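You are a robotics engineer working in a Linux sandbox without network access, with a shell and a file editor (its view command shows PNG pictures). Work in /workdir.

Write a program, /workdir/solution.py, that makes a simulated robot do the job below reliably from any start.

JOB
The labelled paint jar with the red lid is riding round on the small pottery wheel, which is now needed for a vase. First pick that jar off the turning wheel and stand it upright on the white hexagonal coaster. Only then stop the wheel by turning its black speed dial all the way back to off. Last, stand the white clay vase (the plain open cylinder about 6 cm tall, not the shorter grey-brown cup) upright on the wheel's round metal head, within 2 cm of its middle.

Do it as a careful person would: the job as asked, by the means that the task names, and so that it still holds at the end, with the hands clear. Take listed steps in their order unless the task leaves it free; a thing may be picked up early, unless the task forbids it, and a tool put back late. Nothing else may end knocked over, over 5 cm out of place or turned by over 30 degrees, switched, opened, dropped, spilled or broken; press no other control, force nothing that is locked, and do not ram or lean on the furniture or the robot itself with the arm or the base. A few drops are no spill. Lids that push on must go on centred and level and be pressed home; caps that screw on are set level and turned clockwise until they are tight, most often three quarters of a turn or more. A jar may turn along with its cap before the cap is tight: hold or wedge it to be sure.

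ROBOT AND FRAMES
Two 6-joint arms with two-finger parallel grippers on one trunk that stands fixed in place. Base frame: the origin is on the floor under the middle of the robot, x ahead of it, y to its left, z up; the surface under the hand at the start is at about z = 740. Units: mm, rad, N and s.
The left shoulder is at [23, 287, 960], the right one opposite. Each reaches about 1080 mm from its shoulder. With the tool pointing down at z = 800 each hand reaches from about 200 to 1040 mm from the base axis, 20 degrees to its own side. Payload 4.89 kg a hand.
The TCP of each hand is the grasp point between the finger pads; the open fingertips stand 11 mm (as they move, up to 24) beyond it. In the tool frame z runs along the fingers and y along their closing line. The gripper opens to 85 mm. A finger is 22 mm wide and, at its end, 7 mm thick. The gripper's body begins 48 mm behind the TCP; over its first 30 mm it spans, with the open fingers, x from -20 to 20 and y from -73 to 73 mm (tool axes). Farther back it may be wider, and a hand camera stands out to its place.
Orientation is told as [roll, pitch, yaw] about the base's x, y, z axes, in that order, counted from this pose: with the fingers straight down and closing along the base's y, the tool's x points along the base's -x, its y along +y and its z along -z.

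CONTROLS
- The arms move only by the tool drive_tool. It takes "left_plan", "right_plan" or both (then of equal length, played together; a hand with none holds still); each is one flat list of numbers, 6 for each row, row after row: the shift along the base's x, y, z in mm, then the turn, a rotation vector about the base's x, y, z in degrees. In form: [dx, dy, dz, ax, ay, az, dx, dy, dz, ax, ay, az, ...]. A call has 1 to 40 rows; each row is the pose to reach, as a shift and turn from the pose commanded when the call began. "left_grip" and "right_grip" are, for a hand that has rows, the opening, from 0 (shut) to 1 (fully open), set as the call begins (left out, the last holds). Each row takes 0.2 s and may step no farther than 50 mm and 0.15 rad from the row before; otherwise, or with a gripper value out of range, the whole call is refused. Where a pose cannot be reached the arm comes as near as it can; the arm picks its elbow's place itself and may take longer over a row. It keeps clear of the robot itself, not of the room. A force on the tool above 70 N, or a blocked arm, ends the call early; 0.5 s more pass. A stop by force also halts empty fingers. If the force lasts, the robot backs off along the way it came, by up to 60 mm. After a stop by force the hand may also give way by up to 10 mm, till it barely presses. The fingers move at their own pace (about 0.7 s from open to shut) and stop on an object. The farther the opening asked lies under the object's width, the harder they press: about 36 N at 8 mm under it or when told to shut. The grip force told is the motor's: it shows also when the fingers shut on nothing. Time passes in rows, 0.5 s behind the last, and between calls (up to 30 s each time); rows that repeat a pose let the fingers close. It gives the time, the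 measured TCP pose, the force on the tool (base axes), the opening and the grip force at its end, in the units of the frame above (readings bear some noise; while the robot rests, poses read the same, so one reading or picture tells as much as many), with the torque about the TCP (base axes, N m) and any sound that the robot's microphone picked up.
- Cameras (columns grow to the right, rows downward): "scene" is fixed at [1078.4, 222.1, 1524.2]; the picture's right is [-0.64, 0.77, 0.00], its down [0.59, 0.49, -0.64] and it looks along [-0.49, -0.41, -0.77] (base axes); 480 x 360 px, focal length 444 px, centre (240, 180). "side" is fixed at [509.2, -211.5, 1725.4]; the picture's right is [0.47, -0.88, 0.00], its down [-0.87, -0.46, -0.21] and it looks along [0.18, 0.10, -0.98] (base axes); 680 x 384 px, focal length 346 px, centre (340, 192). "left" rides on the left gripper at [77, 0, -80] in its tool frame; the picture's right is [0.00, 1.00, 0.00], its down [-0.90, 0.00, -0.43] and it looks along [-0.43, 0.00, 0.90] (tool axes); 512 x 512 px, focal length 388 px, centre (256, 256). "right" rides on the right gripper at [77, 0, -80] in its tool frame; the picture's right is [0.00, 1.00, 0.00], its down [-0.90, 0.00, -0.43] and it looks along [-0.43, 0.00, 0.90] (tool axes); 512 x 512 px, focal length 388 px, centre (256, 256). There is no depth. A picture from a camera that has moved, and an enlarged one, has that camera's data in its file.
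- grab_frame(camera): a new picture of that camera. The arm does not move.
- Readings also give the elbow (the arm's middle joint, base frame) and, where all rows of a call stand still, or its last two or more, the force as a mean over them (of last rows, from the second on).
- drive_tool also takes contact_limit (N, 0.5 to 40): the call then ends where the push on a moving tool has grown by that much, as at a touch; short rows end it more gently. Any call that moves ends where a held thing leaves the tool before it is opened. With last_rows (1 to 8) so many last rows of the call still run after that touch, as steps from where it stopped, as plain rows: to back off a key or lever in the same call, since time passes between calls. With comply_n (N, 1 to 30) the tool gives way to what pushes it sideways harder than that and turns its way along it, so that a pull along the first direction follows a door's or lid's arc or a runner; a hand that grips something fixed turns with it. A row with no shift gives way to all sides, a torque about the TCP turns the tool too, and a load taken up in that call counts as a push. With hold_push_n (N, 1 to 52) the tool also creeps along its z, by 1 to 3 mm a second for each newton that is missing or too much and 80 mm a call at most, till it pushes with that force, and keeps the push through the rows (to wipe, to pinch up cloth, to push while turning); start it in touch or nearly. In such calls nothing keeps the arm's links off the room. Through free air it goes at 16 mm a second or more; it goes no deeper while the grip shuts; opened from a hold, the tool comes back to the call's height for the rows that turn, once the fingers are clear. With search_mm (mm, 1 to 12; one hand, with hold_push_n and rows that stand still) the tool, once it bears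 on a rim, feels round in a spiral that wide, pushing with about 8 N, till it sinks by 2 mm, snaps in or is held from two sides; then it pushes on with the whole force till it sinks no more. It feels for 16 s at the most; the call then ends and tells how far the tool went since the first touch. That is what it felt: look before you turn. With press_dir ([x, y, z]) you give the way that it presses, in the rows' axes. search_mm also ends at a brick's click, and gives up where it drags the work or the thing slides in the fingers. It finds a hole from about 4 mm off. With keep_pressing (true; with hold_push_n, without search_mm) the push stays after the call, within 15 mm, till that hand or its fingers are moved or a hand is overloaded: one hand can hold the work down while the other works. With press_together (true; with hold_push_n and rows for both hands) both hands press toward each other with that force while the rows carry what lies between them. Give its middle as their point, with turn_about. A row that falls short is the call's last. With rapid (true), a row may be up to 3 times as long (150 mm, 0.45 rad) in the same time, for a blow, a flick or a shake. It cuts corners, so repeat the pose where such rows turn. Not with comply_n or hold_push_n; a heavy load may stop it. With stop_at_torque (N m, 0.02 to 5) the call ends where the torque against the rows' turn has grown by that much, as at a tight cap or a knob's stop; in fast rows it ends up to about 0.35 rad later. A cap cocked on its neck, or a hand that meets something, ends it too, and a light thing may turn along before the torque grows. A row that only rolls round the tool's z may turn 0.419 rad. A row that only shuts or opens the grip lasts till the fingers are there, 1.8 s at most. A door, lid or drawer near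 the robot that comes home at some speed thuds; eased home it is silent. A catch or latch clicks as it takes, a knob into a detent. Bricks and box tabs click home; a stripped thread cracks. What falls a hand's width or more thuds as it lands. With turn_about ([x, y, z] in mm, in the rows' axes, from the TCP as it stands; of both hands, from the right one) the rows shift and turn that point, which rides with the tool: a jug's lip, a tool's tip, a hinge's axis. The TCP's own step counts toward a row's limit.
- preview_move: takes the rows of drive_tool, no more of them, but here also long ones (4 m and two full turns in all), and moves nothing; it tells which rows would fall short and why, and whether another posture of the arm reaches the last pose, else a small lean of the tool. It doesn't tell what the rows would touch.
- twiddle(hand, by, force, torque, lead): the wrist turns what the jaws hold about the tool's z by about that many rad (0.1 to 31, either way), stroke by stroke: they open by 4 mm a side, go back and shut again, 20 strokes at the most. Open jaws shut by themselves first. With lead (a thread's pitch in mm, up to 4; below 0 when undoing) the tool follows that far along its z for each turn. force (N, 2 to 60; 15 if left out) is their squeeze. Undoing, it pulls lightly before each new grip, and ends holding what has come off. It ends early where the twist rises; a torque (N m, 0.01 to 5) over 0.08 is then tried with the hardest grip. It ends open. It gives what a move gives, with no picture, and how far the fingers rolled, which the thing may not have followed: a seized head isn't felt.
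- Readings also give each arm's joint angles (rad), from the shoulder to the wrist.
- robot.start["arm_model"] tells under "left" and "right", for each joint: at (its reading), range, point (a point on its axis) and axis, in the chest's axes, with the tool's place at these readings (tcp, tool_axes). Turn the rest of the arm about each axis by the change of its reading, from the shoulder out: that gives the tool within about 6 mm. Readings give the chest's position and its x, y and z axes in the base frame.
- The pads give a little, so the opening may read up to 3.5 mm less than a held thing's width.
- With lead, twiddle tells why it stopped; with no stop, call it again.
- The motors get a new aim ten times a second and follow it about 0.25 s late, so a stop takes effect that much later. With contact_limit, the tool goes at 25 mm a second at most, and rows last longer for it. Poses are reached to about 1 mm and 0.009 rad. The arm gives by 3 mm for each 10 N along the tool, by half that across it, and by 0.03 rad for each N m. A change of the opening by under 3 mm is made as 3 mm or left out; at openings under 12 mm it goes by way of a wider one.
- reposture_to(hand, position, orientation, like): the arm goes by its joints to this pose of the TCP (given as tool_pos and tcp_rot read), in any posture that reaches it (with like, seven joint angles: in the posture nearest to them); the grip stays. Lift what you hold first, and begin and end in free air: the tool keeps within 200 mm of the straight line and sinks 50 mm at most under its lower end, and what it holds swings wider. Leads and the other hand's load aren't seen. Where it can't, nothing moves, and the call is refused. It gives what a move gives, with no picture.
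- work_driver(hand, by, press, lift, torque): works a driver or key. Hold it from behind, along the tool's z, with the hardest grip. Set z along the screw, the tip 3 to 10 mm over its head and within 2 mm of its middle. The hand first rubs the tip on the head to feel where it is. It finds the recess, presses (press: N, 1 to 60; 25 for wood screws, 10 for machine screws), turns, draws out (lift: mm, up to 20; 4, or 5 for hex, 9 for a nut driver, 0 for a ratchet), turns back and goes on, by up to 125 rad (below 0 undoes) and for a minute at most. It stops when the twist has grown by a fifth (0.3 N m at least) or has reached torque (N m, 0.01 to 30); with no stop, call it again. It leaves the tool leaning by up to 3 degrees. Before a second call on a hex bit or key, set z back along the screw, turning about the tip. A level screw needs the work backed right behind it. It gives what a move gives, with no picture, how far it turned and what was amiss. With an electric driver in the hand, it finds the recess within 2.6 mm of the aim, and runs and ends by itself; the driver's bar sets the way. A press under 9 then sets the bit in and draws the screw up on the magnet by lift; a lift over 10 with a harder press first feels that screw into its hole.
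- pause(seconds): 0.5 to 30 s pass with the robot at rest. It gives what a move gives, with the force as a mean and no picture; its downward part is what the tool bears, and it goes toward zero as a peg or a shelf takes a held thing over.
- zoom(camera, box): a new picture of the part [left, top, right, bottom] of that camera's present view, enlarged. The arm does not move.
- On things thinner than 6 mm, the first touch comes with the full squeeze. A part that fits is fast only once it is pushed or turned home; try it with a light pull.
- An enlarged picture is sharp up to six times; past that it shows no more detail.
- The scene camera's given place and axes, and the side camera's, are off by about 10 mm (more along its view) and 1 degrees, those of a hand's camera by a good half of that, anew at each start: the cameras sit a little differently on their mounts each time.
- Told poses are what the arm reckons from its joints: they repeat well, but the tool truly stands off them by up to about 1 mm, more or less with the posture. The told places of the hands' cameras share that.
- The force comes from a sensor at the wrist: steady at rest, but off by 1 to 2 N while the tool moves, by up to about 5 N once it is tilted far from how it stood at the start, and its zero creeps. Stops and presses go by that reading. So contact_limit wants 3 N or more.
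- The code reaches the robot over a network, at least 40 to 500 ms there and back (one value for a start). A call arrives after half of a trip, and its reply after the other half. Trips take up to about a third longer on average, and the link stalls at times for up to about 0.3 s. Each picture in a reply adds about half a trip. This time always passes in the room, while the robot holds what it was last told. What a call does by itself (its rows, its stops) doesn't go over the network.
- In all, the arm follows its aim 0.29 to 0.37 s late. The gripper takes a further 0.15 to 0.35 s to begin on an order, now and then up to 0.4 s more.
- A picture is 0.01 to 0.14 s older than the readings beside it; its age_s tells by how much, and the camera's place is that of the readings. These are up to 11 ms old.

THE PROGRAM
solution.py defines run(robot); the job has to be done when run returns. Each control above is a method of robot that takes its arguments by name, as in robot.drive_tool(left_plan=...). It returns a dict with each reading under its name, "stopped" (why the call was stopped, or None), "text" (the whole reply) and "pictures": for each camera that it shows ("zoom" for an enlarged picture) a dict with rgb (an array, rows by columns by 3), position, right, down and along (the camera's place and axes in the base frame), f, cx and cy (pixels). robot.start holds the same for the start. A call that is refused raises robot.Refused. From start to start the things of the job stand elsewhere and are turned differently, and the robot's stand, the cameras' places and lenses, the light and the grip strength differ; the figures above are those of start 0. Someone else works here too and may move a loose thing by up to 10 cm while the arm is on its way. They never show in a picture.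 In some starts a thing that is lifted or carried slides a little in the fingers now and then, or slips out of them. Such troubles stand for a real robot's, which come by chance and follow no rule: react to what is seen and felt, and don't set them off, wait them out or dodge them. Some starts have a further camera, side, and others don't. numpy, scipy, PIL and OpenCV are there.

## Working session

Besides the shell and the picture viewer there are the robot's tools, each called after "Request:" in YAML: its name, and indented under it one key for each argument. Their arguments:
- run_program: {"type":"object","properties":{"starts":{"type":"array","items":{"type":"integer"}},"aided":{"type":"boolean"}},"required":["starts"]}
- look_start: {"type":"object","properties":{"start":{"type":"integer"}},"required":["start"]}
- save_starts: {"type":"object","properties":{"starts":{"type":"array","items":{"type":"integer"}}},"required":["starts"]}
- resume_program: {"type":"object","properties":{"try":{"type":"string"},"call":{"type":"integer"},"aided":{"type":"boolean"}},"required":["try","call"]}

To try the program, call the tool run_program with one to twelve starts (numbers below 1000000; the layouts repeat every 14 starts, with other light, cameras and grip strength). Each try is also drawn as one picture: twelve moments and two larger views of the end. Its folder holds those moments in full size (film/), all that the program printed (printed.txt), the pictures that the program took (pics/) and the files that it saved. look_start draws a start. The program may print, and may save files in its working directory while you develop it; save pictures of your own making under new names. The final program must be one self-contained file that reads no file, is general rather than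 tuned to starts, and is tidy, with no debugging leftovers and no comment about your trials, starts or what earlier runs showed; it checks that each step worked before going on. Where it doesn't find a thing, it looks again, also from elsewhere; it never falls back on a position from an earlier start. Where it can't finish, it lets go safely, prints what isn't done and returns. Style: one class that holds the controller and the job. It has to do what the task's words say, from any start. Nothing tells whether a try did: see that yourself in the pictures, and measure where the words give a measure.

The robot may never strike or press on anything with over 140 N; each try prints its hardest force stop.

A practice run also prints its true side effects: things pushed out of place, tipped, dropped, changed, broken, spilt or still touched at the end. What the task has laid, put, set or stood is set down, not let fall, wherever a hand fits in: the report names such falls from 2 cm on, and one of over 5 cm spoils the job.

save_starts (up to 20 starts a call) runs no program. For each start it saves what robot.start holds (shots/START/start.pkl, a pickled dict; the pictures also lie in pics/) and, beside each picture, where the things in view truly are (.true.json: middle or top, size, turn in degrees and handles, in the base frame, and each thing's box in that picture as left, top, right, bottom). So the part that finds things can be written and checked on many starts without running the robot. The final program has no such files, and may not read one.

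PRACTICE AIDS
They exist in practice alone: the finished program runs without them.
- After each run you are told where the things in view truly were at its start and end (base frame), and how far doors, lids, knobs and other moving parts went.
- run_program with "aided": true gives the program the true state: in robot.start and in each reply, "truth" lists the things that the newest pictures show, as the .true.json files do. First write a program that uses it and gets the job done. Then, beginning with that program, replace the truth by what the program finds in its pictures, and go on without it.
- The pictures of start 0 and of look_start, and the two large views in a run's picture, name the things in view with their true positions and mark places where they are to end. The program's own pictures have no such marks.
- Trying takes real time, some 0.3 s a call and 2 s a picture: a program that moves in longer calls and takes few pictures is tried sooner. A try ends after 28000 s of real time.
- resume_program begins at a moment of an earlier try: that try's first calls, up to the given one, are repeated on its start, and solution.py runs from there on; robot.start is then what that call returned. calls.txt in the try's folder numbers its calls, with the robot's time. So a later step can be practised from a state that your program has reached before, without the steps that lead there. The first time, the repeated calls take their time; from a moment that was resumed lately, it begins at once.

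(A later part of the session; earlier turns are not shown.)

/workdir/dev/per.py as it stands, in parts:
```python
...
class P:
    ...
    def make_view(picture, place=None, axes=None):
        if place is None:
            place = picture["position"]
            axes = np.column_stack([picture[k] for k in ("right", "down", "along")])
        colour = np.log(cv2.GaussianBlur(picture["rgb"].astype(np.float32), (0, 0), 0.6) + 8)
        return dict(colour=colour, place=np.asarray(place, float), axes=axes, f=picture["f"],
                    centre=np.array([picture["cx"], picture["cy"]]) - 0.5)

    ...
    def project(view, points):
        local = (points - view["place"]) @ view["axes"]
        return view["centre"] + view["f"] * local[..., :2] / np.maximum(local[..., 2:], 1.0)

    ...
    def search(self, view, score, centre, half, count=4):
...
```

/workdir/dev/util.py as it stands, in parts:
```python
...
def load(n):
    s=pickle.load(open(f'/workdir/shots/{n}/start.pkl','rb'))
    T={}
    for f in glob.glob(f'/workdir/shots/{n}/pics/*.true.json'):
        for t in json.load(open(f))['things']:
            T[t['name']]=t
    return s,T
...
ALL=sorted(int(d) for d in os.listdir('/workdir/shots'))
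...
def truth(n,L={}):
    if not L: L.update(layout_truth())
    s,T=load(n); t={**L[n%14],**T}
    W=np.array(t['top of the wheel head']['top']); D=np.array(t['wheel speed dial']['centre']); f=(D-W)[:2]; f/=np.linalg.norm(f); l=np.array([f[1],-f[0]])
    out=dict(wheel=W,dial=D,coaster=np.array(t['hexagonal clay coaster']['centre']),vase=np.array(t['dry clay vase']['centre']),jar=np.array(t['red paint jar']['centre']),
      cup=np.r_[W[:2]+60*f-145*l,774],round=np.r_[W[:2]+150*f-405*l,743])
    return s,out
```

```bash
cd /workdir; ls -la . dev; cat dev/util.py; cat dev/base.py; cat dev/kin.py
```

```text
.:
total 32
drwxr-xr-x  7 agent agent 4096 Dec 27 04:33 .
drwxr-xr-x 22 root  root  4096 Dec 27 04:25 ..
drwxr-xr-x  2 agent agent 4096 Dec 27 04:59 dev
drwxr-xr-x  2 agent agent 4096 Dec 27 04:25 pics
drwxr-xr-x  7 agent agent 4096 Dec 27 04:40 runs
drwxr-xr-x 62 agent agent 4096 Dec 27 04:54 shots
-rw-r--r--  1 agent agent 3437 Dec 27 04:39 solution.py
drwxr-xr-x  3 agent agent 4096 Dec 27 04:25 start0

dev:
total 116176
drwxr-xr-x 2 agent agent     4096 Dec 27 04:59 .
drwxr-xr-x 7 agent agent     4096 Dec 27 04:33 ..
-rw-r--r-- 1 agent agent 98062737 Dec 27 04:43 ba.pkl
-rw-r--r-- 1 agent agent     2846 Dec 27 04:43 ba.py
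-rw-r--r-- 1 agent agent     1752 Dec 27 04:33 base.py
-rw-r--r-- 1 agent agent    20061 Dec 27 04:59 cal.pkl
-rw-r--r-- 1 agent agent      634 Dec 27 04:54 crops.py
-rw-r--r-- 1 agent agent     1259 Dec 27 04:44 fcal.py
-rw-r--r-- 1 agent agent     2713 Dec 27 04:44 fcal2.py
-rw-r--r-- 1 agent agent      633 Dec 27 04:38 fing.py
-rw-r--r-- 1 agent agent  1228385 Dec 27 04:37 g10.png
-rw-r--r-- 1 agent agent   985843 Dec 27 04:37 g12.png
-rw-r--r-- 1 agent agent  1172305 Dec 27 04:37 g17.png
-rw-r--r-- 1 agent agent  1173217 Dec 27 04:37 g19.png
-rw-r--r-- 1 agent agent   996563 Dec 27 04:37 g9.png
-rw-r--r-- 1 agent agent      357 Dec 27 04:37 geo.py
-rw-r--r-- 1 agent agent      901 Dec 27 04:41 geo2.py
-rw-r--r-- 1 agent agent     1354 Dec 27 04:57 geo3.py
-rw-r--r-- 1 agent agent     2536 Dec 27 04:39 kin.py
-rw-r--r-- 1 agent agent  2384585 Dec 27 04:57 m.png
-rw-r--r-- 1 agent agent  4010251 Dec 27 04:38 m2.png
-rw-r--r-- 1 agent agent      575 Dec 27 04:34 mont.py
-rw-r--r-- 1 agent agent      605 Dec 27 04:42 mount.py
-rw-r--r-- 1 agent agent     7861 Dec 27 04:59 per.py
-rw-r--r-- 1 agent agent  2929378 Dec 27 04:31 sc0.png
-rw-r--r-- 1 agent agent  2854837 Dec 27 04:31 sc1.png
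-rw-r--r-- 1 agent agent  3046608 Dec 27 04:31 sc2.png
-rw-r--r-- 1 agent agent      388 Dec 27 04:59 t_cal.py
-rw-r--r-- 1 agent agent     1086 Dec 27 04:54 util.py
import pickle, json, glob, numpy as np, cv2
def load(n):
    s=pickle.load(open(f'/workdir/shots/{n}/start.pkl','rb'))
    T={}
    for f in glob.glob(f'/workdir/shots/{n}/pics/*.true.json'):
        for t in json.load(open(f))['things']:
            T[t['name']]=t
    return s,T
def save(name,rgb):
    cv2.imwrite(name,cv2.cvtColor(np.ascontiguousarray(rgb),cv2.COLOR_RGB2BGR))
import os
ALL=sorted(int(d) for d in os.listdir('/workdir/shots'))
def layout_truth():
    L={}
    for n in ALL:
        for k,v in load(n)[1].items(): L.setdefault(n%14,{})[k]=v
    return L
def truth(n,L={}):
    if not L: L.update(layout_truth())
    s,T=load(n); t={**L[n%14],**T}
    W=np.array(t['top of the wheel head']['top']); D=np.array(t['wheel speed dial']['centre']); f=(D-W)[:2]; f/=np.linalg.norm(f); l=np.array([f[1],-f[0]])
    out=dict(wheel=W,dial=D,coaster=np.array(t['hexagonal clay coaster']['centre']),vase=np.array(t['dry clay vase']['centre']),jar=np.array(t['red paint jar']['centre']),
      cup=np.r_[W[:2]+60*f-145*l,774],round=np.r_[W[:2]+150*f-405*l,743])
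    return s,out
import numpy as np, cv2, pickle, time
from scipy.spatial.transform import Rotation as Rot
R0=np.diag([-1.,1,-1])
def rot_of(rpy): return Rot.from_euler('xyz',rpy).as_matrix()@R0
def project(pic,P):
    d=np.asarray(P,float)-pic['position']
    z=d@pic['along']
    return np.stack([pic['cx']+pic['f']*(d@pic['right'])/z,pic['cy']+pic['f']*(d@pic['down'])/z],-1)
class X:
    def __init__(s,robot):
        s.r=robot; s.last=robot.start; s.truth={}; s.note(robot.start); s.n=0; s.log=[]
    def note(s,o):
        if 'left_tool_pos' in o: s.last=o
        t=o.get('truth')
        if t:
            for th in (t['things'] if isinstance(t,dict) else t): s.truth[th['name']]=th
        return o
    def pose(s,h): return np.array(s.last[h+'_tool_pos']),rot_of(s.last[h+'_tcp_rot'])
    def move(s,h,p,R,step=40,**kw):
        p0,Ra=s.pose(h); rv=Rot.from_matrix(R@Ra.T).as_rotvec(); d=np.array(p)-p0
        n=int(max(1,np.ceil(np.linalg.norm(d)/step),np.ceil(np.linalg.norm(rv)/0.14)))
        rows=[np.r_[d*k/n,np.degrees(rv)*k/n] for k in range(1,n+1)]
        o=s.note(s.r.drive_tool(**{h+'_plan':[float(v) for v in np.ravel(rows)]},**kw))
        print('move',h,np.round(p),'->',o[h+'_tool_pos'],o[h+'_tcp_rot'],o['stopped'],o['time_s'],list(o.get('pictures',{})))
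        return o
    def grab(s,c):
        o=s.note(s.r.grab_frame(camera=c)); s.log.append(o); return o['pictures'][c]
    def zoom(s,c,pic,P,half):
        u,v=project(pic,P)
        o=s.note(s.r.zoom(camera=c,box=[int(u-half),int(v-half),int(u+half),int(v+half)])); s.log.append(o); return o
def tool(az,tilt,roll=0):
    return Rot.from_euler('z',az,degrees=True).as_matrix()@Rot.from_euler('y',-tilt,degrees=True).as_matrix()@Rot.from_euler('z',roll,degrees=True).as_matrix()@R0
from util import *
from base import *
class Arm:
    def __init__(s,start,h):
        m=start['arm_model'][h]; c=np.array(start['chest position']); P=np.array(m['point'])+c; A=np.array(m['axis'])
        s.base=np.r_[P[0][:2],P[1][2]]; s.sign=A[0][2]
        n=A[1]
        s.upper=np.linalg.norm(np.cross(P[3]-P[1],n)); s.fore=np.linalg.norm(np.cross(P[4]-P[3],n))
        s.side=(P[6]-P[0])@n; s.d5=np.linalg.norm(P[6]-P[5])
        tcp=np.array(m['tcp'])+c
        s.d5=abs((tcp-P[4])@A[5]); s.tool=np.linalg.norm(np.cross(tcp-P[5],A[5])); s.side=(P[5]-P[0])@n
        s.range=np.array(m['range'])[[0,1,3,4,5,6]]
    def ik(s,p,R):
        z=R[:,2]; w=p-s.tool*z-s.base; r=np.hypot(*w[:2])
        psi=np.arctan2(w[1],w[0])-np.arcsin(np.clip(s.side/r,-1,1))
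        a=np.array([np.cos(psi),np.sin(psi),0]); n=np.array([-a[1],a[0],0])
        u=np.cross(z,n); u/=np.linalg.norm(u)
        w1=w-s.d5*u; A,B=w1@a,w1[2]; d=np.hypot(A,B)
        q3=np.arccos(np.clip((d*d-s.upper**2-s.fore**2)/(2*s.upper*s.fore),-1,1))
        q2=np.arctan2(A,B)-np.arctan2(s.fore*np.sin(q3),s.upper+s.fore*np.cos(q3))
        q4=q2+q3+np.arctan2(u[2],u@a)
        q5=np.arccos(s.sign*(z@n))
        q6=-s.sign*np.arctan2(-u@R[:,1],-u@R[:,0])
        return np.array([s.sign*psi,q2,q3,q4,q5,q6]),s.upper+s.fore-d
if __name__=='__main__':
    log=pickle.load(open('/workdir/runs/002_start2/log.pkl','rb'))
    for n in [0,2,6]:
        st,T=load(n)
        for h in ['left','right']:
            a=Arm(st,h); print(h,{k:np.round(v,1) for k,v in vars(a).items() if k!='range'})
            print(np.round(a.ik(np.array(st[h+'_tool_pos']),rot_of(st[h+'_tcp_rot']))[0],3),st[h+'_joint angles'])
    a=Arm(st,'left'); print(np.round(a.ik(np.array([670.0, 579.4, 1060.4]),rot_of([0.004, 0.345, 0.002]))[0],3),[-0.415, 0.517, 0.0, 1.08, 1.281, 1.71, -0.393])
    for n in range(14):
        st,T=load(n); T2=load(n+14)[1] if n<6 else {}; T={**T2,**T}
        out=f'{n:2d} '
        for h in ['left','right']:
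            a=Arm(st,h); out+=f' | {h}'
            for nm,p in [('W',T['top of the wheel head']['top'][:2]+[890]),('C',T['hexagonal clay coaster']['centre'][:2]+[790]),('V',T['dry clay vase']['centre'][:2]+[790]),('D',T['wheel speed dial']['centre'][:2]+[815])]:
                best=None
                for t in range(0,75,5):
                    if any(a.ik(np.array(p,float),tool(az,t))[1]>12 for az in range(-90,91,10)): best=t;break
                out+=f' {nm}:{str(best):>4}({np.hypot(*(np.array(p[:2])-a.base[:2])):4.0f})'
        print(out)
```

```bash
cd /workdir; cat dev/per.py; cat dev/t_cal.py; cat dev/ba.py; cat solution.py | tail -60; nproc; free -g
```

```text
import cv2
import numpy as np
from scipy.optimize import least_squares
from scipy.spatial.transform import Rotation

BENCH = 740.0
UP = np.array([0.0, 0.0, 1.0])
LENS_PLACE = np.array([77.0, 0.0, -80.0])
LENS_AXES = np.array([[0, 1, 0], [-0.9028, 0, -0.4301], [-0.4301, 0, 0.9028]]).T

def heading(deg):
    a = np.radians(deg)
    return np.stack([np.cos(a), np.sin(a), np.zeros_like(a)], -1)

def grid(centre, half, step):
    s = np.arange(-half, half + 1e-6, step)
    return centre + np.stack(np.meshgrid(s, s, [0.0]), -1).reshape(-1, 3)

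class P:
    @staticmethod
    def make_view(picture, place=None, axes=None):
        if place is None:
            place = picture["position"]
            axes = np.column_stack([picture[k] for k in ("right", "down", "along")])
        colour = np.log(cv2.GaussianBlur(picture["rgb"].astype(np.float32), (0, 0), 0.6) + 8)
        return dict(colour=colour, place=np.asarray(place, float), axes=axes, f=picture["f"],
                    centre=np.array([picture["cx"], picture["cy"]]) - 0.5)

    @staticmethod
    def project(view, points):
        local = (points - view["place"]) @ view["axes"]
        return view["centre"] + view["f"] * local[..., :2] / np.maximum(local[..., 2:], 1.0)

    @staticmethod
    def read(view, pixels):
        flat = pixels.reshape(-1, 2).astype(np.float32)
        sheet = np.resize(flat, (len(flat) // 1000 + 1, 1000, 2))
        colours = cv2.remap(view["colour"], sheet, None, cv2.INTER_LINEAR, borderValue=(np.nan,) * 3)
        return colours.reshape(-1, 3)[:len(flat)].reshape(pixels.shape[:-1] + (3,))

    def colours(self, view, points):
        return self.read(view, self.project(view, points))

    @staticmethod
    def vote(contrast):
        return np.nan_to_num(np.tanh(contrast)).mean(-1)

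    @staticmethod
    def facing(view, centres, normals):
        return (view["place"] - centres) @ normals.T > 0

    def lid_score(self, view, centres):
        def redness(c):
            return np.minimum(c[..., 0] - c[..., 1], c[..., 0] - 2 * c[..., 1] + c[..., 2])
        out = heading(np.arange(0, 360, 18.0))
        inner = self.colours(view, centres[:, None] + 22.5 * out)
        middle = self.colours(view, centres[:, None] + 10 * out[::4])
        outer = self.colours(view, centres[:, None] + 29 * out)
        red = self.vote(redness(np.concatenate([inner, middle], 1)) / 0.2)
        far = ~self.facing(view, centres, out)
        edge = np.nan_to_num(np.tanh((redness(inner) - redness(outer)) / 0.2))
        near = np.nan_to_num(np.tanh(np.abs(inner - outer).max(-1) / 0.2))
        return np.minimum(red, (edge * far).sum(1) / far.sum(1)) * 0.9 + 0.1 * near.mean(1)

    def coaster_score(self, view, centres):
        best = np.full(len(centres), -1.0)
        for turn in range(0, 60, 10):
            sides = np.repeat(np.arange(0, 360, 60.0), 3) + turn
            out = heading(sides)
            edge = centres[:, None] + 33.5 * out + np.tile([-12, 0, 12], 6)[:, None] * heading(sides + 90)
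            foot = 7 * self.facing(view, centres, out)[..., None] * UP
            step = self.colours(view, edge - 3.5 * out) - self.colours(view, edge + 3 * out - foot)
            best = np.maximum(best, self.vote(np.minimum(step[..., 2] / 0.12, (step[..., 2] - step[..., 0]) / 0.08)))
        return best

    def vase_parts(self, view, centres):
        out = heading(np.arange(0, 360, 20.0))
        rim = self.colours(view, centres[:, None] + 20.8 * out)
        hole = self.colours(view, centres[:, None] + 15 * out)
        around = self.colours(view, centres[:, None] + 42 * out)
        outer = self.colours(view, centres[:, None] + 27 * out)
        pale = np.median(rim[..., 2] - rim[..., 0], 1) - np.median(around[..., 2] - around[..., 0], 1)
        bright = np.median(rim[..., 2], 1) - np.median(around[..., 2], 1)
        far = ~self.facing(view, centres, out)
        edge = np.nan_to_num(np.tanh(np.abs(rim - outer).max(-1) / 0.12))
        return self.vote((rim - hole).mean(-1) / 0.15), np.nan_to_num(pale), np.nan_to_num(bright), (edge * far).sum(1) / far.sum(1)

    def vase_score(self, view, centres):
        ring, pale, bright, edge = self.vase_parts(view, centres)
        return np.minimum(0.75 * ring + 0.25 * edge, pale / 0.17)

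    def search(self, view, score, centre, half, count=4):
        cells = grid(centre, half, 3.0)
        cells = cells[np.isfinite(self.colours(view, cells)[:, 0])]
        if not len(cells):
            return []
        scores = np.concatenate([score(view, part) for part in np.array_split(cells, len(cells) // 5000 + 1)])
        found = []
        for _ in range(count):
            peak = cells[scores.argmax()]
            scores[np.linalg.norm(cells - peak, axis=1) < 35] = -1
            near = grid(peak, 4, 0.5)
            fine = score(view, near)
            found.append((fine.max(), near[fine > fine.max() - 0.02].mean(0)))
        return sorted(found, key=lambda f: -f[0])

    def fit_outline(self, view, outline, guess, spread, reaches):
        """outline(params) -> pixels, normals"""
        params = guess
        for reach in reaches:
            pixels, normals = outline(params)
            offsets = np.arange(-reach - 0.5, reach + 0.6, 0.25)
            profile = self.read(view, pixels[:, None] + offsets[:, None] * normals[:, None])
            profile = np.exp(profile / 2)
            step = np.nan_to_num(np.linalg.norm(profile[:, 4:] - profile[:, :-4], axis=2))
            edges = pixels + offsets[step.argmax(1) + 2, None] * normals
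            clear = step.max(1) > 0.25
            def misfit(p):
                return ((outline(p)[0] - edges) * normals).sum(1)[clear]
            params = least_squares(lambda p: np.r_[misfit(p), (p - prior) / spread], params, loss="cauchy", f_scale=max(0.5, reach / 5)).x if (prior := guess) is not None else 0
        return params, (np.abs(misfit(params)) < 1).sum() / len(pixels)

    def trace(self, view, points, tangents):
        pixels = self.project(view, points)
        along = self.project(view, points + 0.1 * tangents) - pixels
        return pixels, along[..., ::-1] * [1, -1] / np.linalg.norm(along, axis=-1, keepdims=True)

    def calibrate(self, picture):
        lines = [((9.65, 43.8, 9.6), (9.65, 48.4, 9.6), 12), ((-6, 42.8, 11), (6, 42.8, 11), 14),
                 ((-11, 42.8, -23), (-11, 42.8, 4), 24), ((11, 49.45, 5), (11, 49.45, -24), 20),
                 ((11, 44.8, -26.4), (11, 48.4, -26.4), 6)]
        points = np.vstack([np.linspace(a, b, n) for a, b, n in lines])
        tangents = np.vstack([np.tile(np.subtract(b, a), (n, 1)) for a, b, n in lines])
        points, tangents = (np.vstack([v, v * [1, -1, 1]]) for v in (points, tangents))
        view = self.make_view(picture, LENS_PLACE, LENS_AXES)
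        s = np.arange(-18, 18.1, 1.5)
        shifts = np.stack(np.meshgrid(s, s, s), -1).reshape(-1, 3)
        normals = self.trace(view, points[::2], tangents[::2])[1]
        pixels = self.project(view, points[::2] - shifts[:, None])
        step = np.linalg.norm(self.read(view, pixels + 3.5 * normals) - self.read(view, pixels - 3.5 * normals), axis=-1)
        votes = self.vote(step / 0.5)
        def mounted(p):
            return LENS_PLACE + p[:3], LENS_AXES @ Rotation.from_rotvec(p[3:], degrees=True).as_matrix()
        def outline(p):
            place, axes = mounted(p)
            return self.trace(dict(view, place=place, axes=axes), points, tangents)
        fits = []
        for _ in range(3):
            shift = shifts[votes.argmax()]
            votes[np.linalg.norm(shifts - shift, axis=1) < 3.5] = 0
            fits.append(self.fit_outline(view, outline, np.r_[shift, 0, 0, 0], np.array([6, 6, 6, .6, .6, .6]), (7, 4, 3, 2)))
        params, quality = max(fits, key=lambda f: f[1])
        return mounted(params), quality, params, [f[1] for f in fits]
from util import *
from per import *
import time
np.set_printoptions(suppress=True,precision=2,linewidth=150)
p=P(); C={}
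for n in ALL:
    s,t=truth(n)
    for h in ['left','right']:
        t0=time.time(); m,q,par,qs=p.calibrate(s['pictures'][h]); C[n,h]=m
        if q<0.8 or n in(2,5,10,4,8,17): print(n,h,par,np.array(qs),round(time.time()-t0,2))
pickle.dump(C,open('cal.pkl','wb'))
from util import *
from base import *
from scipy.optimize import least_squares
from scipy.ndimage import map_coordinates, gaussian_filter
np.set_printoptions(suppress=True,precision=3,linewidth=150)
a=np.arcsin(0.4301)
MOUNT=np.array([[0,1,0],[-np.cos(a),0,-np.sin(a)],[-np.sin(a),0,np.cos(a)]]).T
def cam(pic,pose,m):
    P,R=pose; A=R@MOUNT@Rot.from_rotvec(np.radians(m[3:6])).as_matrix()
    return dict(pic,position=P+R@(np.array([77,0,-80.])+m[:3]),right=A[:,0],down=A[:,1],along=A[:,2])
def find(pic,P,T,reach,sign):
    g=pic.setdefault('g',gaussian_filter(pic['rgb'].astype(float).mean(2),0.7))
    px=project(pic,P); t=project(pic,P+0.1*T)-px; t/=np.linalg.norm(t,axis=1)[:,None]; n=np.c_[t[:,1],-t[:,0]]
    offs=np.arange(-reach,reach+.01,.25); q=px[:,None]+offs[None,:,None]*n[:,None]
    prof=map_coordinates(g,[q[...,1]-.5,q[...,0]-.5],order=1,mode='nearest')
    d=prof[:,:-4]-prof[:,4:]; d=np.abs(d) if sign==0 else d*sign
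    k=d.argmax(1); st=d.max(1)
    return px+n*offs[k+2][:,None],n,st>3
def circle(c,r,n=90):
    t=np.linspace(0,2*np.pi,n,endpoint=False)
    return np.array(c)+r*np.c_[np.cos(t),np.sin(t),0*t],np.c_[-np.sin(t),np.cos(t),0*t]
def solve(n,W):
    log,st=pickle.load(open(f'/workdir/runs/003_start{n}/log.pkl','rb'))
    V=[(o['pictures'][o['hand']],o['pose']) for o in log if 'pose' in o]
    V=[v for v in V if v[0]['along'][2]<-0.5]
    x=np.r_[np.zeros(6),W[:2],60,86.5,834,842]
    def model(x): return [circle([x[6],x[7],x[11]],x[8]),circle([x[6],x[7],x[10]],x[9])]
    for reach in [18,14,10,7,5,3,2,2]:
        obs=[]
        for pic,pose in V:
            c=cam(pic,pose,x)
            obs.append([find(c,P,T,reach,s) for (P,T),s in zip(model(x),[-1,0])]); pic['g']=c['g']
        def res(y):
            r=[(y[:3])/5,y[3:6]/1,[(y[8]-60)/(1 if reach<6 else .01),(y[9]-86.5)/(1 if reach<6 else .01),(y[10]-834)/3,(y[11]-842)/(1 if reach<6 else .01)]]
            for (pic,pose),ob in zip(V,obs):
                c=cam(pic,pose,y)
                for (P,T),(tg,nn,ok) in zip(model(y),ob): r.append((((project(c,P)-tg)*nn).sum(1))[ok])
            return np.concatenate(r)
        s=least_squares(res,x,loss='cauchy',f_scale=max(.5,reach/5)); x=s.x
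    print(n,x,np.median(np.abs(s.fun)))
    return x,V
if __name__=='__main__':
    out={}
    for n,W in [(2,[700,580]),(5,[750,580]),(10,[976,-85]),(4,[976,-85])]:
        x,V=solve(n,np.array(W,float)); out[n]=(x,V)
    pickle.dump(out,open('ba.pkl','wb'))
    x,V=out[2]; ims=[]
    for pic,pose in V[:8]:
        c=cam(pic,pose,x); im=pic['rgb'].copy()
        for P in [circle([x[6],x[7],x[11]],x[8])[0],circle([x[6],x[7],x[10]],x[9])[0],circle([595,580,786],15,30)[0]]:
            for u,v in project(c,P): cv2.circle(im,(int(u),int(v)),1,(0,255,0),-1)
        ims.append(im)
    save('m.png',np.vstack([np.hstack(ims[:4]),np.hstack(ims[4:])]))
from scipy.spatial.transform import Rotation as Rot
R0=np.diag([-1.,1,-1])
def rot_of(rpy): return Rot.from_euler('xyz',rpy).as_matrix()@R0
def project(pic,P):
    d=np.asarray(P,float)-pic['position']
    z=d@pic['along']
    return np.stack([pic['cx']+pic['f']*(d@pic['right'])/z,pic['cy']+pic['f']*(d@pic['down'])/z],-1)
class X:
    def __init__(s,robot):
        s.r=robot; s.last=robot.start; s.truth={}; s.note(robot.start); s.n=0; s.log=[]
    def note(s,o):
        if 'left_tool_pos' in o: s.last=o
        t=o.get('truth')
        if t:
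            for th in (t['things'] if isinstance(t,dict) else t): s.truth[th['name']]=th
        return o
    def pose(s,h): return np.array(s.last[h+'_tool_pos']),rot_of(s.last[h+'_tcp_rot'])
    def move(s,h,p,R,step=40,**kw):
        p0,Ra=s.pose(h); rv=Rot.from_matrix(R@Ra.T).as_rotvec(); d=np.array(p)-p0
        n=int(max(1,np.ceil(np.linalg.norm(d)/step),np.ceil(np.linalg.norm(rv)/0.14)))
        rows=[np.r_[d*k/n,np.degrees(rv)*k/n] for k in range(1,n+1)]
        o=s.note(s.r.drive_tool(**{h+'_plan':[float(v) for v in np.ravel(rows)]},**kw))
        print('move',h,np.round(p),'->',o[h+'_tool_pos'],o[h+'_tcp_rot'],o['stopped'],o['time_s'],list(o.get('pictures',{})))
        return o
    def grab(s,c):
        o=s.note(s.r.grab_frame(camera=c)); s.log.append(o); return o['pictures'][c]
    def zoom(s,c,pic,P,half):
        u,v=project(pic,P)
        o=s.note(s.r.zoom(camera=c,box=[int(u-half),int(v-half),int(u+half),int(v+half)])); s.log.append(o); return o
def tool(az,tilt,roll=0):
    return Rot.from_euler('z',az,degrees=True).as_matrix()@Rot.from_euler('y',-tilt,degrees=True).as_matrix()@Rot.from_euler('z',roll,degrees=True).as_matrix()@R0
def view(x,h,target,az,tilt,dist):
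    R=tool(az,tilt); along=R@np.array([-0.43,0,0.903]); cam=np.array(target)-dist*along
    x.move(h,cam-R@np.array([77,0,-80.]),R); x.note(x.r.pause(seconds=0.5))
    p=x.grab(h); x.log[-1]['pose']=x.pose(h); x.log[-1]['hand']=h; return p
def run(robot):
    x=X(robot)
    W=np.array(x.truth['top of the wheel head']['top']); D=np.array(x.truth['wheel speed dial']['centre'])
    if W[1]>300:
        for az,tilt,dist in [(0,-20,330),(0,-10,240),(0,15,280),(60,10,260),(100,-10,260),(-40,-20,250),(-90,-20,260),(-150,-45,260),(-100,-30,260),(0,-10,300)]:
            view(x,'left',W+[-30,0,0],az,tilt,dist)
        x.move('left',[500,330,950],tool(0,0))
        x.move('right',[500,-50,1050],tool(90,64.5))
        p=view(x,'right',[500,330,1020],90,64.5,420)
        x.zoom('right',p,[500,330,1020],128)
        x.move('left',[500,330,950],tool(90,0),left_grip=0.1)
        p=x.grab('right'); x.zoom('right',p,[500,330,1020],128)
        x.move('left',[500,330,950],tool(0,0))
        p=x.grab('right'); x.zoom('right',p,[500,330,1020],128)
        x.move('left',[500,330,950],tool(-90,0),left_grip=1)
        p=x.grab('right'); x.zoom('right',p,[500,330,1020],128)
    else:
        x.move('left',[450,550,1100],tool(0,0))
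        for az,tilt,dist in [(0,10,330),(20,15,240),(60,15,280),(-30,20,260),(20,10,300)]:
            view(x,'right',W+[-20,20,0],az,tilt,dist)
        x.move('right',[600,-250,1050],tool(0,0))
        x.move('right',[600,-250,1050],tool(-140,-20))
        for az,tilt,dist in [(-140,-45,300),(-130,-55,240)]:
            view(x,'right',W+[-20,20,0],az,tilt,dist)
    pickle.dump((x.log,robot.start),open('log.pkl','wb'))
2
               total        used        free      shared  buff/cache   available
Mem:               3           0           3           0           0           3
Swap:              0           0           0
```

```bash
cd /workdir/dev; rm -f ba.pkl g*.png sc?.png m2.png; cat > t_det.py <<'E'
from util import *
from per import *
import time,sys
np.set_printoptions(suppress=True,precision=1,linewidth=150)
R0=np.diag([-1.,1,-1])
def rot_of(rpy): return Rotation.from_euler('xyz',rpy).as_matrix()@R0
C=pickle.load(open('cal.pkl','rb'))
p=P()
def views(n,s):
    V={}
    for c,pic in s['pictures'].items():
        if c in('left','right'):
            R=rot_of(s[c+'_tcp_rot']); pl,ax=C[n,c]
            V[c]=p.make_view(pic,np.array(s[c+'_tool_pos'])+R@pl,R@ax)
        else: V[c]=p.make_view(pic)
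    return V
if __name__=='__main__':
  what=sys.argv[1]
  score,key,z={'lid':(p.lid_score,'jar',902),'coaster':(p.coaster_score,'coaster',747),'vase':(p.vase_score,'vase',802)}[what]
  for n in ALL[:int(sys.argv[2])]:
    s,t=truth(n); V=views(n,s); line=f'{n:4d}'
    for c in ['scene','side','left','right']:
        t0=time.time(); v=V[c]; T=np.r_[t[key][:2],z]
        px=p.project(v,T); h,w=v['colour'].shape[:2]; vis=(0<px[0]<w)and(0<px[1]<h)
        F=p.search(v,score,np.array([700,150,z]),650)
        hit=[f for f in F if np.linalg.norm(f[1]-T)<(45 if c in('scene','side') else 20)]
        miss=[f for f in F if np.linalg.norm(f[1]-T)>=(45 if c in('scene','side') else 20)]
        line+=f' | {c} {"v" if vis else "-"} '+(f'{hit[0][0]:.2f} e{np.linalg.norm(hit[0][1]-T):4.1f}' if hit else '---- -----')+f' x{miss[0][0] if miss else 0:5.2f} {time.time()-t0:.1f}s'
    print(line,flush=True)
E
python t_det.py lid 28
```

```text
   0 | scene v 0.98 e37.8 x 0.48 0.4s | side v 0.90 e 2.9 x 0.30 0.7s | left - ---- ----- x 0.02 0.1s | right - 0.09 e18.2 x 0.49 0.1s
   1 | scene v 0.88 e13.5 x 0.23 0.7s | side v 0.98 e13.8 x 0.49 0.8s | left - ---- ----- x 0.08 0.1s | right - ---- ----- x 0.08 0.1s
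   2 | scene v 0.88 e25.9 x 0.17 0.3s | side v 0.97 e17.8 x 0.49 0.5s | left v 0.98 e 3.8 x 0.38 0.1s | right - ---- ----- x 0.23 0.1s
   3 | scene v 0.95 e 2.2 x 0.72 0.7s | side v 0.99 e 7.7 x 0.45 0.5s | left - ---- ----- x 0.26 0.1s | right - ---- ----- x 0.07 0.1s
   4 | scene v 0.97 e14.7 x 0.49 0.5s | side v 0.99 e 3.8 x 0.37 0.4s | left - ---- ----- x 0.27 0.1s | right - ---- ----- x 0.42 0.2s
   5 | scene v 0.50 e19.8 x 0.46 0.3s | side v 0.95 e 3.1 x 0.47 0.4s | left v 0.98 e 3.3 x 0.43 0.1s | right - ---- ----- x 0.17 0.1s
   6 | scene v 0.83 e23.6 x 0.44 0.3s | side v 0.98 e14.1 x 0.48 0.5s | left - ---- ----- x 0.11 0.1s | right - ---- ----- x 0.32 0.2s
   7 | scene v 0.99 e12.8 x 0.33 0.6s | side v 0.98 e15.0 x 0.23 0.6s | left - ---- ----- x 0.10 0.1s | right - ---- ----- x 0.18 0.1s
   8 | scene v 0.94 e30.8 x 0.62 0.6s | side v 0.95 e 6.1 x 0.34 0.6s | left - ---- ----- x 0.28 0.1s | right - ---- ----- x 0.12 0.1s
   9 | scene v 0.97 e 1.7 x 0.68 0.8s | side v 0.93 e 8.5 x 0.30 1.0s | left - 0.29 e19.5 x 0.31 0.2s | right - ---- ----- x 0.19 0.1s
  10 | scene v 0.97 e26.2 x 0.66 0.4s | side v 0.91 e 6.3 x 0.22 0.7s | left - ---- ----- x 0.06 0.1s | right - ---- ----- x 0.02 0.1s
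  11 | scene v 0.94 e13.2 x 0.57 0.5s | side v 0.98 e 8.5 x 0.49 0.5s | left - ---- ----- x 0.19 0.1s | right - ---- ----- x 0.10 0.1s
  12 | scene v 0.99 e16.4 x 0.48 0.4s | side v 0.97 e13.6 x 0.21 0.5s | left - ---- ----- x 0.14 0.1s | right - ---- ----- x 0.49 0.2s
  13 | scene v 0.95 e 2.3 x 0.53 0.7s | side v 0.99 e13.4 x 0.25 0.4s | left - ---- ----- x 0.09 0.1s | right - ---- ----- x 0.15 0.1s
  14 | scene v 0.99 e14.0 x 0.22 0.5s | side v 0.86 e18.5 x 0.17 0.8s | left - ---- ----- x 0.16 0.1s | right - ---- ----- x 0.06 0.1s
  15 | scene v 0.97 e30.2 x 0.66 0.7s | side v 0.98 e 8.2 x 0.25 0.7s | left - ---- ----- x 0.09 0.1s | right - ---- ----- x 0.08 0.1s
  16 | scene v 0.97 e13.5 x 0.47 0.5s | side v 0.99 e 9.9 x 0.32 0.4s | left v 0.99 e 2.7 x 0.41 0.2s | right - ---- ----- x 0.26 0.1s
  17 | scene v 0.91 e11.8 x 0.51 0.8s | side v 0.99 e10.6 x 0.51 0.6s | left - ---- ----- x 0.10 0.1s | right - ---- ----- x 0.20 0.2s
  18 | scene v 0.98 e 4.5 x 0.59 0.5s | side v 0.99 e14.1 x 0.30 0.4s | left - ---- ----- x 0.21 0.1s | right - ---- ----- x 0.31 0.2s
  19 | scene v 0.95 e20.6 x 0.39 0.3s | side v 0.97 e 8.6 x 0.54 0.6s | left - ---- ----- x 0.25 0.1s | right - ---- ----- x 0.36 0.1s
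  20 | scene v 0.99 e 7.5 x 0.31 0.3s | side v 0.97 e 4.9 x 0.38 0.3s | left v 0.70 e 5.5 x 0.43 0.1s | right - ---- ----- x 0.37 0.1s
  21 | scene v 0.98 e 1.7 x 0.61 0.5s | side v 0.98 e 8.0 x 0.29 0.5s | left - ---- ----- x 0.18 0.1s | right v 0.52 e 1.5 x 0.50 0.1s
  22 | scene v 0.93 e 6.7 x 0.60 0.6s | side v 0.96 e 2.6 x 0.28 0.7s | left - ---- ----- x 0.26 0.2s | right - ---- ----- x 0.18 0.1s
  23 | scene v 0.97 e15.7 x 0.57 0.6s | side v 0.98 e11.0 x 0.37 0.6s | left - ---- ----- x 0.13 0.1s | right - ---- ----- x 0.30 0.1s
  24 | scene v 0.99 e 9.9 x 0.44 0.4s | side v 0.96 e 6.8 x 0.49 0.6s | left - ---- ----- x 0.23 0.1s | right - ---- ----- x 0.13 0.1s
  25 | scene v 0.98 e12.7 x 0.31 0.7s | side v 0.96 e10.9 x 0.17 0.5s | left - ---- ----- x 0.04 0.1s | right - ---- ----- x-0.05 0.1s
  26 | scene v 0.98 e16.0 x 0.28 0.7s | side v 0.98 e11.6 x 0.34 0.5s | left - ---- ----- x 0.30 0.1s | right - ---- ----- x 0.40 0.2s
  27 | scene v ---- ----- x 0.91 0.7s | side v 0.98 e 2.5 x 0.21 0.6s | left - ---- ----- x-0.00 0.2s | right - ---- ----- x 0.14 0.1s
```

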